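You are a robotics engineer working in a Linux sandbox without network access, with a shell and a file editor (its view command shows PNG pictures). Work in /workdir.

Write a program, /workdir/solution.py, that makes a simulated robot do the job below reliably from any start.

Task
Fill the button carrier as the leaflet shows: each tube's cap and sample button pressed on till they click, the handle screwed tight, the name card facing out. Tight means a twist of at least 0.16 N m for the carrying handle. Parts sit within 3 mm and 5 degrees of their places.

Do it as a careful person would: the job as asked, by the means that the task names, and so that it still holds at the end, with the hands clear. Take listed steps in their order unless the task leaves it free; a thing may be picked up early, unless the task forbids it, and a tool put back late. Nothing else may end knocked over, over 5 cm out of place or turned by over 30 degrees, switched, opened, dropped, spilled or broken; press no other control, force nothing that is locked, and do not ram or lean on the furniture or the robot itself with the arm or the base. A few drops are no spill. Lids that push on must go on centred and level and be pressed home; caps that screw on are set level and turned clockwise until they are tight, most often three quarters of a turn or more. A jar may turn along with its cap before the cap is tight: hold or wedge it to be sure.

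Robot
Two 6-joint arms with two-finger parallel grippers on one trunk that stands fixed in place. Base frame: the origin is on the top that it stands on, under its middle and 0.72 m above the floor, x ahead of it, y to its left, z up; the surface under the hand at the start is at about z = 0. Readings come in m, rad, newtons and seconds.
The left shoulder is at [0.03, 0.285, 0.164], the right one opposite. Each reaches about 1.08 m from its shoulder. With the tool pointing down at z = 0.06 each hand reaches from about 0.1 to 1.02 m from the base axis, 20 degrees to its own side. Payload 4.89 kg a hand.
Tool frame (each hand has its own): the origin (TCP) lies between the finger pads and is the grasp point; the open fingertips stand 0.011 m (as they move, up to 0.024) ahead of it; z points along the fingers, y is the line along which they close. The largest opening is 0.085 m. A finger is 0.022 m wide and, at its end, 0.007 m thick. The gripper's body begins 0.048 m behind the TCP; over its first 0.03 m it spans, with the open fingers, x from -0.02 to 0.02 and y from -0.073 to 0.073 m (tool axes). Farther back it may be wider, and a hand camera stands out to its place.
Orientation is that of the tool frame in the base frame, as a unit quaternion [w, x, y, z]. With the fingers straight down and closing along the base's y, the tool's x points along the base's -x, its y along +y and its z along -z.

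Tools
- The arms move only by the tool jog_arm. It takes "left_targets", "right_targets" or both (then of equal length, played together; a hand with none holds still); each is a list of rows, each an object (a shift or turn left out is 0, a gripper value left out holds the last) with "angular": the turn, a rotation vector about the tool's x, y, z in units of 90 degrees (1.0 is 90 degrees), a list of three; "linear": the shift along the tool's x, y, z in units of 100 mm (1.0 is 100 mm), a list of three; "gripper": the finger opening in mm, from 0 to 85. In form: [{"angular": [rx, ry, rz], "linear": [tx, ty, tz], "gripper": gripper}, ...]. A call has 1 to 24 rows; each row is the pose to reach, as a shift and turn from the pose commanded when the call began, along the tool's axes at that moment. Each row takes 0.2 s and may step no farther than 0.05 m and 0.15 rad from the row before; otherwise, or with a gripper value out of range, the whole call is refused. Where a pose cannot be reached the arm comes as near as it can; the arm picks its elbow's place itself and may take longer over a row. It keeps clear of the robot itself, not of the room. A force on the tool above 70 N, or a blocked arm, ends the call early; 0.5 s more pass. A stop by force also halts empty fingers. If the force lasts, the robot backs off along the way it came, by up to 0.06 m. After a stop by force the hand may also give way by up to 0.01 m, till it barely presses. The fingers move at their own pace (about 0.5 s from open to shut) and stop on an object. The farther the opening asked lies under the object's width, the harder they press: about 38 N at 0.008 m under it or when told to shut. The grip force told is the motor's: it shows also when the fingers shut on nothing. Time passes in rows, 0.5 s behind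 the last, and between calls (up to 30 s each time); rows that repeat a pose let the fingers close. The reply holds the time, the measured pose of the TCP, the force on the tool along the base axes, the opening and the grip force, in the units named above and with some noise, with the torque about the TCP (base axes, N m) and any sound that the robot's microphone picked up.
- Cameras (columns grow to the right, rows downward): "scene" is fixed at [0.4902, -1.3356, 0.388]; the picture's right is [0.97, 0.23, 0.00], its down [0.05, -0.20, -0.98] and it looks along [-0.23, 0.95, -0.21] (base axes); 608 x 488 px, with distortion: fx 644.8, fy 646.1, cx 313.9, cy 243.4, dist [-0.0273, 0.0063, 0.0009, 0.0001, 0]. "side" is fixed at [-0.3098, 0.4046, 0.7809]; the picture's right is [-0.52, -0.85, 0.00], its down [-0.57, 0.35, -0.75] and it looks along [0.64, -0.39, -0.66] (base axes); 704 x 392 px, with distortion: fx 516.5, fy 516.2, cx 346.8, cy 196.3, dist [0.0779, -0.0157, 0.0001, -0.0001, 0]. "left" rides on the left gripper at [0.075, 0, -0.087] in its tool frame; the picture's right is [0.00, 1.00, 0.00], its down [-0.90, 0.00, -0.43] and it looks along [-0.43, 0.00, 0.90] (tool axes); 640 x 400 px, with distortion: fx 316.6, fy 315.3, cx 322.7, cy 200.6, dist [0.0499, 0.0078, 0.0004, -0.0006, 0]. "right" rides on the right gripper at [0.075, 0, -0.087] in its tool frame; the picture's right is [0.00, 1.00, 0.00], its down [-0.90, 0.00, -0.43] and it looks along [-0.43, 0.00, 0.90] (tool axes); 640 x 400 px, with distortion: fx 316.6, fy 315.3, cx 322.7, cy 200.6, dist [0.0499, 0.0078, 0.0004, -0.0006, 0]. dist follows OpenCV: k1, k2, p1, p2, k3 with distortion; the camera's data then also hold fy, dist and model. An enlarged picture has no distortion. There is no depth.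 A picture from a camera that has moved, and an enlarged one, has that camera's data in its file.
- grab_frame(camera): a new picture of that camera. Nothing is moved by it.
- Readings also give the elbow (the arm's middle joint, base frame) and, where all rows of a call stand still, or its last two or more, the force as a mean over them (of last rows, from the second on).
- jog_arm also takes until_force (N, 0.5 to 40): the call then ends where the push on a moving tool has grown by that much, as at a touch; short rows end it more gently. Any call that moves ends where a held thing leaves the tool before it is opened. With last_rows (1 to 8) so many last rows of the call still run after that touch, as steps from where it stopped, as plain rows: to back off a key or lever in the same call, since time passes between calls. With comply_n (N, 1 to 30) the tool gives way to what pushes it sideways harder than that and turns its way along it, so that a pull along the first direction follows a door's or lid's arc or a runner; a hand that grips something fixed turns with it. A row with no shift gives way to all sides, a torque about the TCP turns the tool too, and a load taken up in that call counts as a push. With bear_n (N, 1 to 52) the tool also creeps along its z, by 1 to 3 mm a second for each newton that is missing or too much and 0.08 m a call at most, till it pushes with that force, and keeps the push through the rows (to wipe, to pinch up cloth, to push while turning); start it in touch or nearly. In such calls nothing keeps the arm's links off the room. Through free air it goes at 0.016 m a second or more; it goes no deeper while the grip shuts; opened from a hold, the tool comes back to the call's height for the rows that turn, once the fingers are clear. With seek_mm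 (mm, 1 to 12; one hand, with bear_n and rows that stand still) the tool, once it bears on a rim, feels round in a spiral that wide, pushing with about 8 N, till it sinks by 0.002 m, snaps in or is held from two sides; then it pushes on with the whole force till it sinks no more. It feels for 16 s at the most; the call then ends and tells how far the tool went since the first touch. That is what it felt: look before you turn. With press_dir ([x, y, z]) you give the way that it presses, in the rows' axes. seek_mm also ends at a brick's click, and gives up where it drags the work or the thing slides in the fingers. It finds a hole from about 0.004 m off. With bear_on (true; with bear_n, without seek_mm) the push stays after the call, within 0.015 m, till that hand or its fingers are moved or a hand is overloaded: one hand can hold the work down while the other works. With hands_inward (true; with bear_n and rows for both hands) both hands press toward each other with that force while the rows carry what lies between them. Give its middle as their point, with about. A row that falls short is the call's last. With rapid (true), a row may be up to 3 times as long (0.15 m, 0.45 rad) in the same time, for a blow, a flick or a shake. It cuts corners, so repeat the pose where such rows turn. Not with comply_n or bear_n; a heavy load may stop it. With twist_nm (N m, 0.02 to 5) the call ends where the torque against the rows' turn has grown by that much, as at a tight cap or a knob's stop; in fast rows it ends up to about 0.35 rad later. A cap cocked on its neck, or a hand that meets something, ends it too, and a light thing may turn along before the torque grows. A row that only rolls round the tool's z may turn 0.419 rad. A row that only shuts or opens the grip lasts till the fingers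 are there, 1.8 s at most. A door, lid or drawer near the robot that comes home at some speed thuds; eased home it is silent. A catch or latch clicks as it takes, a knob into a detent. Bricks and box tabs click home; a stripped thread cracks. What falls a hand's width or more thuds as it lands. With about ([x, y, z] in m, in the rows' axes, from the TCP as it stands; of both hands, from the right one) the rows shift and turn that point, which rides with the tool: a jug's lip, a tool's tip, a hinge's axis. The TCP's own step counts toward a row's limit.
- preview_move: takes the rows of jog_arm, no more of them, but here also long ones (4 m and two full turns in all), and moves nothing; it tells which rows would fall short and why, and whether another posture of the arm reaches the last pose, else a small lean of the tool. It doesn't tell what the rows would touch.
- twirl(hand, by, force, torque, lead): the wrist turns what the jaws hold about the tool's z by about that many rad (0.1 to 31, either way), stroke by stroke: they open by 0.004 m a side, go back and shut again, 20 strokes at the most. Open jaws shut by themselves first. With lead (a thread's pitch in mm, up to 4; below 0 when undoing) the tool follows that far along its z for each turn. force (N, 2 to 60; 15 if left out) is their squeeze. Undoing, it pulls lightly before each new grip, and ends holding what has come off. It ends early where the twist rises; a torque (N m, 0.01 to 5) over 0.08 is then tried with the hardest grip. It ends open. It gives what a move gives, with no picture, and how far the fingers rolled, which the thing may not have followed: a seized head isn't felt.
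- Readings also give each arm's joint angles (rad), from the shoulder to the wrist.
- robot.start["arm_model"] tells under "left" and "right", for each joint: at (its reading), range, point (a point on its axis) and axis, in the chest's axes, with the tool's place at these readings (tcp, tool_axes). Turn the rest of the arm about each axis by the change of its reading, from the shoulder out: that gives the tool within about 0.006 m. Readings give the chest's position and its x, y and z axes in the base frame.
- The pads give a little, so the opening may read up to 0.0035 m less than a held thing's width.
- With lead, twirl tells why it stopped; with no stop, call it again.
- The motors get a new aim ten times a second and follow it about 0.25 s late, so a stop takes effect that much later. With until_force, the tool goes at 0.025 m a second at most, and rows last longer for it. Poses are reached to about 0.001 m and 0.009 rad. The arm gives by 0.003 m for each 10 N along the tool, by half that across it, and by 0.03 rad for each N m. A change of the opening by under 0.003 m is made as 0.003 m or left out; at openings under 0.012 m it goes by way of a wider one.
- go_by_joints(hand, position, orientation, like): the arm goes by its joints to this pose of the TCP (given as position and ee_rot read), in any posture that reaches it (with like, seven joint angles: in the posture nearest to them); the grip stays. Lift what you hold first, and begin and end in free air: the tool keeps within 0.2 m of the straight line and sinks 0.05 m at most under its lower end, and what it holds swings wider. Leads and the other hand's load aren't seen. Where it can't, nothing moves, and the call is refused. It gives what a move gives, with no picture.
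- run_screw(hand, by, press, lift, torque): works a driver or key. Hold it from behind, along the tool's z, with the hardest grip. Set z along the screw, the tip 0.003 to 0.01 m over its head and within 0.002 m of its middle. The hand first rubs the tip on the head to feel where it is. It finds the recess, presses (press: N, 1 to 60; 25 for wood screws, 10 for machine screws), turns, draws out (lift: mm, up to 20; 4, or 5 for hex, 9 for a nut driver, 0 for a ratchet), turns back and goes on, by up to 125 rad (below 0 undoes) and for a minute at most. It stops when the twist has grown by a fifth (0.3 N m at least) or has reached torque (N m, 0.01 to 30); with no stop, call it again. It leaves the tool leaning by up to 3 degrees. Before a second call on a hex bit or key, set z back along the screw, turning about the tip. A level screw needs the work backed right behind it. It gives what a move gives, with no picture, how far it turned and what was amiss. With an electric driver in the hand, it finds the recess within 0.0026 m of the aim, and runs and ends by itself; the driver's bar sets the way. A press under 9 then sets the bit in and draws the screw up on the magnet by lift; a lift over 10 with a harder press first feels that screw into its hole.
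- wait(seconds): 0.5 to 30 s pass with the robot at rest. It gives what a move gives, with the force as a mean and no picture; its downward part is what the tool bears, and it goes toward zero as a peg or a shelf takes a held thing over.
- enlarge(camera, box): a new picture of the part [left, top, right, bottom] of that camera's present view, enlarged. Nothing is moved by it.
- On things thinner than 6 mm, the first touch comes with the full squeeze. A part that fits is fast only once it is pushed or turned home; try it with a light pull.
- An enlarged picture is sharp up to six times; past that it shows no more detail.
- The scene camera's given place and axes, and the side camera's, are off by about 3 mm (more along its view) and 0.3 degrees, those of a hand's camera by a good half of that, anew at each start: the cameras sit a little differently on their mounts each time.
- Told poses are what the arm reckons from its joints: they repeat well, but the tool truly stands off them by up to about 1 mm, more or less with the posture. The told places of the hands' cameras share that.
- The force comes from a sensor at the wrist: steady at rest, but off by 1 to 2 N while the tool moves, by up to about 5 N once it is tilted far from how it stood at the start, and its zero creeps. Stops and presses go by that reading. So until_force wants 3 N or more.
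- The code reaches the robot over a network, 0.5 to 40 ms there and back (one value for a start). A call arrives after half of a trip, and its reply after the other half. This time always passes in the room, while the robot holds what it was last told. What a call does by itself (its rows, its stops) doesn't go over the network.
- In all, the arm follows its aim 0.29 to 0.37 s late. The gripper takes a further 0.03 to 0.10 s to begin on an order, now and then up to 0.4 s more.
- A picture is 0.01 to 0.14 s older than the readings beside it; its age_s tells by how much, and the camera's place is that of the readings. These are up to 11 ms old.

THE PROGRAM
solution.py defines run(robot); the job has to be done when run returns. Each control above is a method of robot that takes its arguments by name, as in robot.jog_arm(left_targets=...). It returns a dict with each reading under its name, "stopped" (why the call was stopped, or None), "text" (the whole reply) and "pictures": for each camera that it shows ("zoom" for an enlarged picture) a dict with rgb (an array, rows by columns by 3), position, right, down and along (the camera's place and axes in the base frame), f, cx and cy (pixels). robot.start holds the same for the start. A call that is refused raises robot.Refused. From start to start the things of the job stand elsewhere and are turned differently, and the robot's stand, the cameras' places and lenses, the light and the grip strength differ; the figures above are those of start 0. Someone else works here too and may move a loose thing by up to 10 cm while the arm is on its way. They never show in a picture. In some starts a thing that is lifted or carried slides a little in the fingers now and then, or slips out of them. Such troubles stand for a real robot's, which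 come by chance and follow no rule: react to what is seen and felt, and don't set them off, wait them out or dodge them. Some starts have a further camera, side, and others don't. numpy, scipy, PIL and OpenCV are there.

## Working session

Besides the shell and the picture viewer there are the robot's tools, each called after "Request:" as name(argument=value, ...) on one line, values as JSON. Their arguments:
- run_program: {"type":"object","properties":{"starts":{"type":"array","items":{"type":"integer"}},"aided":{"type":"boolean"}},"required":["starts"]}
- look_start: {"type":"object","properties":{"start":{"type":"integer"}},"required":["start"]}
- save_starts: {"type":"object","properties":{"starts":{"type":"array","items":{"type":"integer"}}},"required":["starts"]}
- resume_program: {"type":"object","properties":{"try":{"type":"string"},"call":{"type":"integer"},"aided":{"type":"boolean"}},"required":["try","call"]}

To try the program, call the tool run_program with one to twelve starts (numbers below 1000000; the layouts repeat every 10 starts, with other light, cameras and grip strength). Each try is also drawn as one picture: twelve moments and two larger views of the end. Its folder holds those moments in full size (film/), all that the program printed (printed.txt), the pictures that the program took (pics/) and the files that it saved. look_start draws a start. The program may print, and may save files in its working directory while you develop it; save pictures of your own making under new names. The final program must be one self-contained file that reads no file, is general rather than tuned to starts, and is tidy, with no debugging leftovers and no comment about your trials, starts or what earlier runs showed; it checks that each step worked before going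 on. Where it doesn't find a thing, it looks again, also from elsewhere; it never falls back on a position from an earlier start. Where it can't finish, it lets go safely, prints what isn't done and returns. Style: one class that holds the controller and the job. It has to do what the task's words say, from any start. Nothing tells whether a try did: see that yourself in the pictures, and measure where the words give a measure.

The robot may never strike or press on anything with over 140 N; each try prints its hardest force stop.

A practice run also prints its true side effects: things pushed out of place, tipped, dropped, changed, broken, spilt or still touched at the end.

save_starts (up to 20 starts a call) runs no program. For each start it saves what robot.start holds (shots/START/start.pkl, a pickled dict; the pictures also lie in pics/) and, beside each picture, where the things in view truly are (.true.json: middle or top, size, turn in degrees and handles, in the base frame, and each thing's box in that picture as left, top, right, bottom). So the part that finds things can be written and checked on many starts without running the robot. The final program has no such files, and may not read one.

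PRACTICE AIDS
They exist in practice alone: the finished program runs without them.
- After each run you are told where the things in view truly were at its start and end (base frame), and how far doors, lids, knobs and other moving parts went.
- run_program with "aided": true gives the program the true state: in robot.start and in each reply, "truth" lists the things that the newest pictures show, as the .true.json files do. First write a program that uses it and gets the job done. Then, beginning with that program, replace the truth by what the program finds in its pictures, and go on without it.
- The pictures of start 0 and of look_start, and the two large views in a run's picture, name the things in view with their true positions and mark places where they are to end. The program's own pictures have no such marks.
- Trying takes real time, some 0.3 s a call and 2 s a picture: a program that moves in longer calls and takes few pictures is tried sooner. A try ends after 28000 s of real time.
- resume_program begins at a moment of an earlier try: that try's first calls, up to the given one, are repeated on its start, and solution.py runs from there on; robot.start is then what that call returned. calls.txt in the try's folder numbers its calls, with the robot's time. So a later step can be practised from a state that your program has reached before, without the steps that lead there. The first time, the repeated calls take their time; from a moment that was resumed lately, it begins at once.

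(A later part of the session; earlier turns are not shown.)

Request:
resume_program(try="014_start20", call=188, aided=true)

```text
start 20: the program ran to its end; ended at 416 s after 33 calls; force stops 0; side effects: none; picture: runs/015_start20/film.png
truly, at the start (base frame, m): pink button tube middle [0.281, 0.287, 0.053], turned -105.0 degrees; yellow button tube middle [0.33, 0.203, 0.053], turned -105.0 degrees; teal button tube middle [0.263, 0.221, 0.053], turned -105.0 degrees; blue button tube middle [0.366, 0.334, 0.053], turned -105.0 degrees; purple button tube middle [0.299, 0.353, 0.053], turned -105.0 degrees; orange button tube middle [0.348, 0.269, 0.053], turned -105.0 degrees; name card middle [0.099, 0.274, 0.033], turned -98.0 degrees; pink cap middle [0.224, -0.29, 0.01], turned 165.0 degrees; pink sample button middle [0.302, -0.296, 0.018], turned -177.0 degrees; yellow cap middle [0.168, -0.373, 0.01], turned -160.0 degrees; yellow sample button middle [0.308, -0.396, 0.018], turned -177.0 degrees; teal cap middle [0.232, -0.169, 0.01], turned -173.0 degrees; teal sample button middle [0.299, -0.247, 0.018], turned -177.0 degrees; blue cap middle [0.092, -0.276, 0.01], turned 170.0 degrees; blue sample button middle [0.31, -0.446, 0.018], turned -177.0 degrees; purple cap middle [0.238, -0.352, 0.01], turned -180.0 degrees
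truly, at the end (base frame, m): pink button tube middle [0.251, 0.042, 0.056], turned -149.0 degrees; yellow button tube middle [0.33, 0.203, 0.053], turned -105.0 degrees; teal button tube middle [0.263, 0.221, 0.053], turned -105.0 degrees; blue button tube middle [0.366, 0.334, 0.053], turned -105.0 degrees; purple button tube middle [0.299, 0.353, 0.053], turned -105.0 degrees; orange button tube middle [0.167, -0.094, 0.056], turned -163.0 degrees; name card middle [0.099, 0.274, 0.033], turned -98.0 degrees; pink cap middle [0.251, 0.042, 0.101], turned 180.0 degrees; pink sample button middle [0.251, 0.042, 0.111], turned -163.0 degrees; yellow cap middle [0.168, -0.373, 0.01], turned -160.0 degrees; yellow sample button middle [0.308, -0.396, 0.018], turned -177.0 degrees; teal cap middle [0.232, -0.169, 0.01], turned -173.0 degrees; teal sample button middle [0.299, -0.247, 0.018], turned -177.0 degrees; blue cap middle [0.092, -0.276, 0.01], turned 170.0 degrees; blue sample button middle [0.31, -0.446, 0.018], turned -177.0 degrees; purple cap middle [0.238, -0.352, 0.01], turned -180.0 degrees
[363]   start (0.2090 -0.0259 0.1692) (0.3000 0.3000 -0.3000) 0.0476  | [3.42 times; it has an f, cx and cy of its own]
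[377]   twirl (0.2088 -0.0258 0.1694) (0.1000 -0.1000 -0.4000) 0.0469 the twist at the wrist rose to the torque asked for | [fingers rolled: 0.524 strokes: 2]
the twist at the wrist rose to the torque asked for
[377] [(0.0000 0.0200 -0.0100) 1.543 0.2]
[379] shut [(0.0200 0.0000 -0.0100) 1.543 20.4] (0.0000 -0.1000 0.2000)
[383]   turn (0.2088 -0.0258 0.1694) (-0.2000 -0.3000 0.2000) 0.0315 stopped in row 11 (right hand): the torque grew by the amoun | []
stopped in row 11 (right hand): the torque grew by the amount asked; the commanded pose is now the measured one
[383] [(0.0100 0.0000 -0.0900) 1.728 20.7]
[384] wait [(0.0100 0.0500 -0.0800) 1.728 20.3] (0.0000 -0.3000 -0.2000)
[386] open [(-0.0100 0.0200 0.0000) 1.728 0]
[388] shut [(-0.0200 0.0100 -0.0100) 1.539 20.6] (0.2000 0.5000 0.5000)
[390]   turn (0.2087 -0.0257 0.1692) (-0.1000 -0.2000 0.2000) 0.0311 stopped in row 4 (right hand): the torque grew by the amount | []
stopped in row 4 (right hand): the torque grew by the amount asked; the commanded pose is now the measured one
[390] [(0.0000 0.0300 -0.2100) 1.599 20.8]
[391] wait [(0.0100 0.0300 -0.2100) 1.599 21.5] (0.0000 -0.3000 -0.3000)
[392] open [(-0.0300 0.1000 -0.0100) 1.59 0.1]
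[395] shut [(0.0400 0.0300 0.0000) 1.541 20.7] (0.4000 -0.2000 0.5000)
[396]   turn (0.2086 -0.0257 0.1688) (0.2000 -0.3000 -0.4000) 0.0311 stopped in row 4 (right hand): the torque grew by the amount | []
stopped in row 4 (right hand): the torque grew by the amount asked; the commanded pose is now the measured one
[396] [(-0.0900 0.0800 -0.1600) 1.592 20.9]
[397] wait [(-0.1100 0.0800 -0.1700) 1.59 20.6] (0.3000 -0.4000 -0.4000)
[399] open [(-0.0200 0.0400 -0.0100) 1.587 0.1]
[401] shut [(0.0000 0.0300 -0.0300) 1.545 21.1] (0.0000 -0.3000 -0.1000)
[402] [(0.0300 0.0600 0.1500) 1.548 20.5] (0.1000 -0.2000 -0.2000) None
[404] [(0.2000 0.0500 0.2100) 1.562 20.7] (0.6 -0.7 -0.3000) None
[405] [(0.1000 0.0700 0.2100) 1.573 20.5] (0.3000 -0.7 -0.2000) None
[406] [(0.0400 0.0900 0.2300) 1.581 21.1] (0.4000 -0.3000 -0.2000) None
[407] [(0.2400 -0.0700 0.2100) 1.593 20.4] (0.3000 -0.4000 -0.3000) None
[408] [(0.0600 0.0600 0.2200) 1.604 20.9] (0.3000 -0.4000 -0.2000) None
[410] [(0.1300 0.0900 0.2300) 1.623 20.5] (0.7 -0.4000 -0.2000) None
[411] [(0.1300 -0.0800 0.2200) 1.63 21.2] (0.3000 -0.3000 -0.1000) None
[414] (0.2066 -0.0270 -0.0045)
```

```bash
cd /workdir; cut -c1-260 runs/015_start20/printed.txt | head -20
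```

```text
[363]   start (0.2090 -0.0259 0.1692) (0.3000 0.3000 -0.3000) 0.0476  | [3.42 times; it has an f, cx and cy of its own]
[377]   twirl (0.2088 -0.0258 0.1694) (0.1000 -0.1000 -0.4000) 0.0469 the twist at the wrist rose to the torque asked for | [fingers rolled: 0.524 strokes: 2]
the twist at the wrist rose to the torque asked for
[377] [(0.0000 0.0200 -0.0100) 1.543 0.2]
[379] shut [(0.0200 0.0000 -0.0100) 1.543 20.4] (0.0000 -0.1000 0.2000)
[383]   turn (0.2088 -0.0258 0.1694) (-0.2000 -0.3000 0.2000) 0.0315 stopped in row 11 (right hand): the torque grew by the amoun | []
stopped in row 11 (right hand): the torque grew by the amount asked; the commanded pose is now the measured one
[383] [(0.0100 0.0000 -0.0900) 1.728 20.7]
[384] wait [(0.0100 0.0500 -0.0800) 1.728 20.3] (0.0000 -0.3000 -0.2000)
[386] open [(-0.0100 0.0200 0.0000) 1.728 0]
[388] shut [(-0.0200 0.0100 -0.0100) 1.539 20.6] (0.2000 0.5000 0.5000)
[390]   turn (0.2087 -0.0257 0.1692) (-0.1000 -0.2000 0.2000) 0.0311 stopped in row 4 (right hand): the torque grew by the amount | []
stopped in row 4 (right hand): the torque grew by the amount asked; the commanded pose is now the measured one
[390] [(0.0000 0.0300 -0.2100) 1.599 20.8]
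[391] wait [(0.0100 0.0300 -0.2100) 1.599 21.5] (0.0000 -0.3000 -0.3000)
[392] open [(-0.0300 0.1000 -0.0100) 1.59 0.1]
[395] shut [(0.0400 0.0300 0.0000) 1.541 20.7] (0.4000 -0.2000 0.5000)
[396]   turn (0.2086 -0.0257 0.1688) (0.2000 -0.3000 -0.4000) 0.0311 stopped in row 4 (right hand): the torque grew by the amount | []
stopped in row 4 (right hand): the torque grew by the amount asked; the commanded pose is now the measured one
[396] [(-0.0900 0.0800 -0.1600) 1.592 20.9]
```

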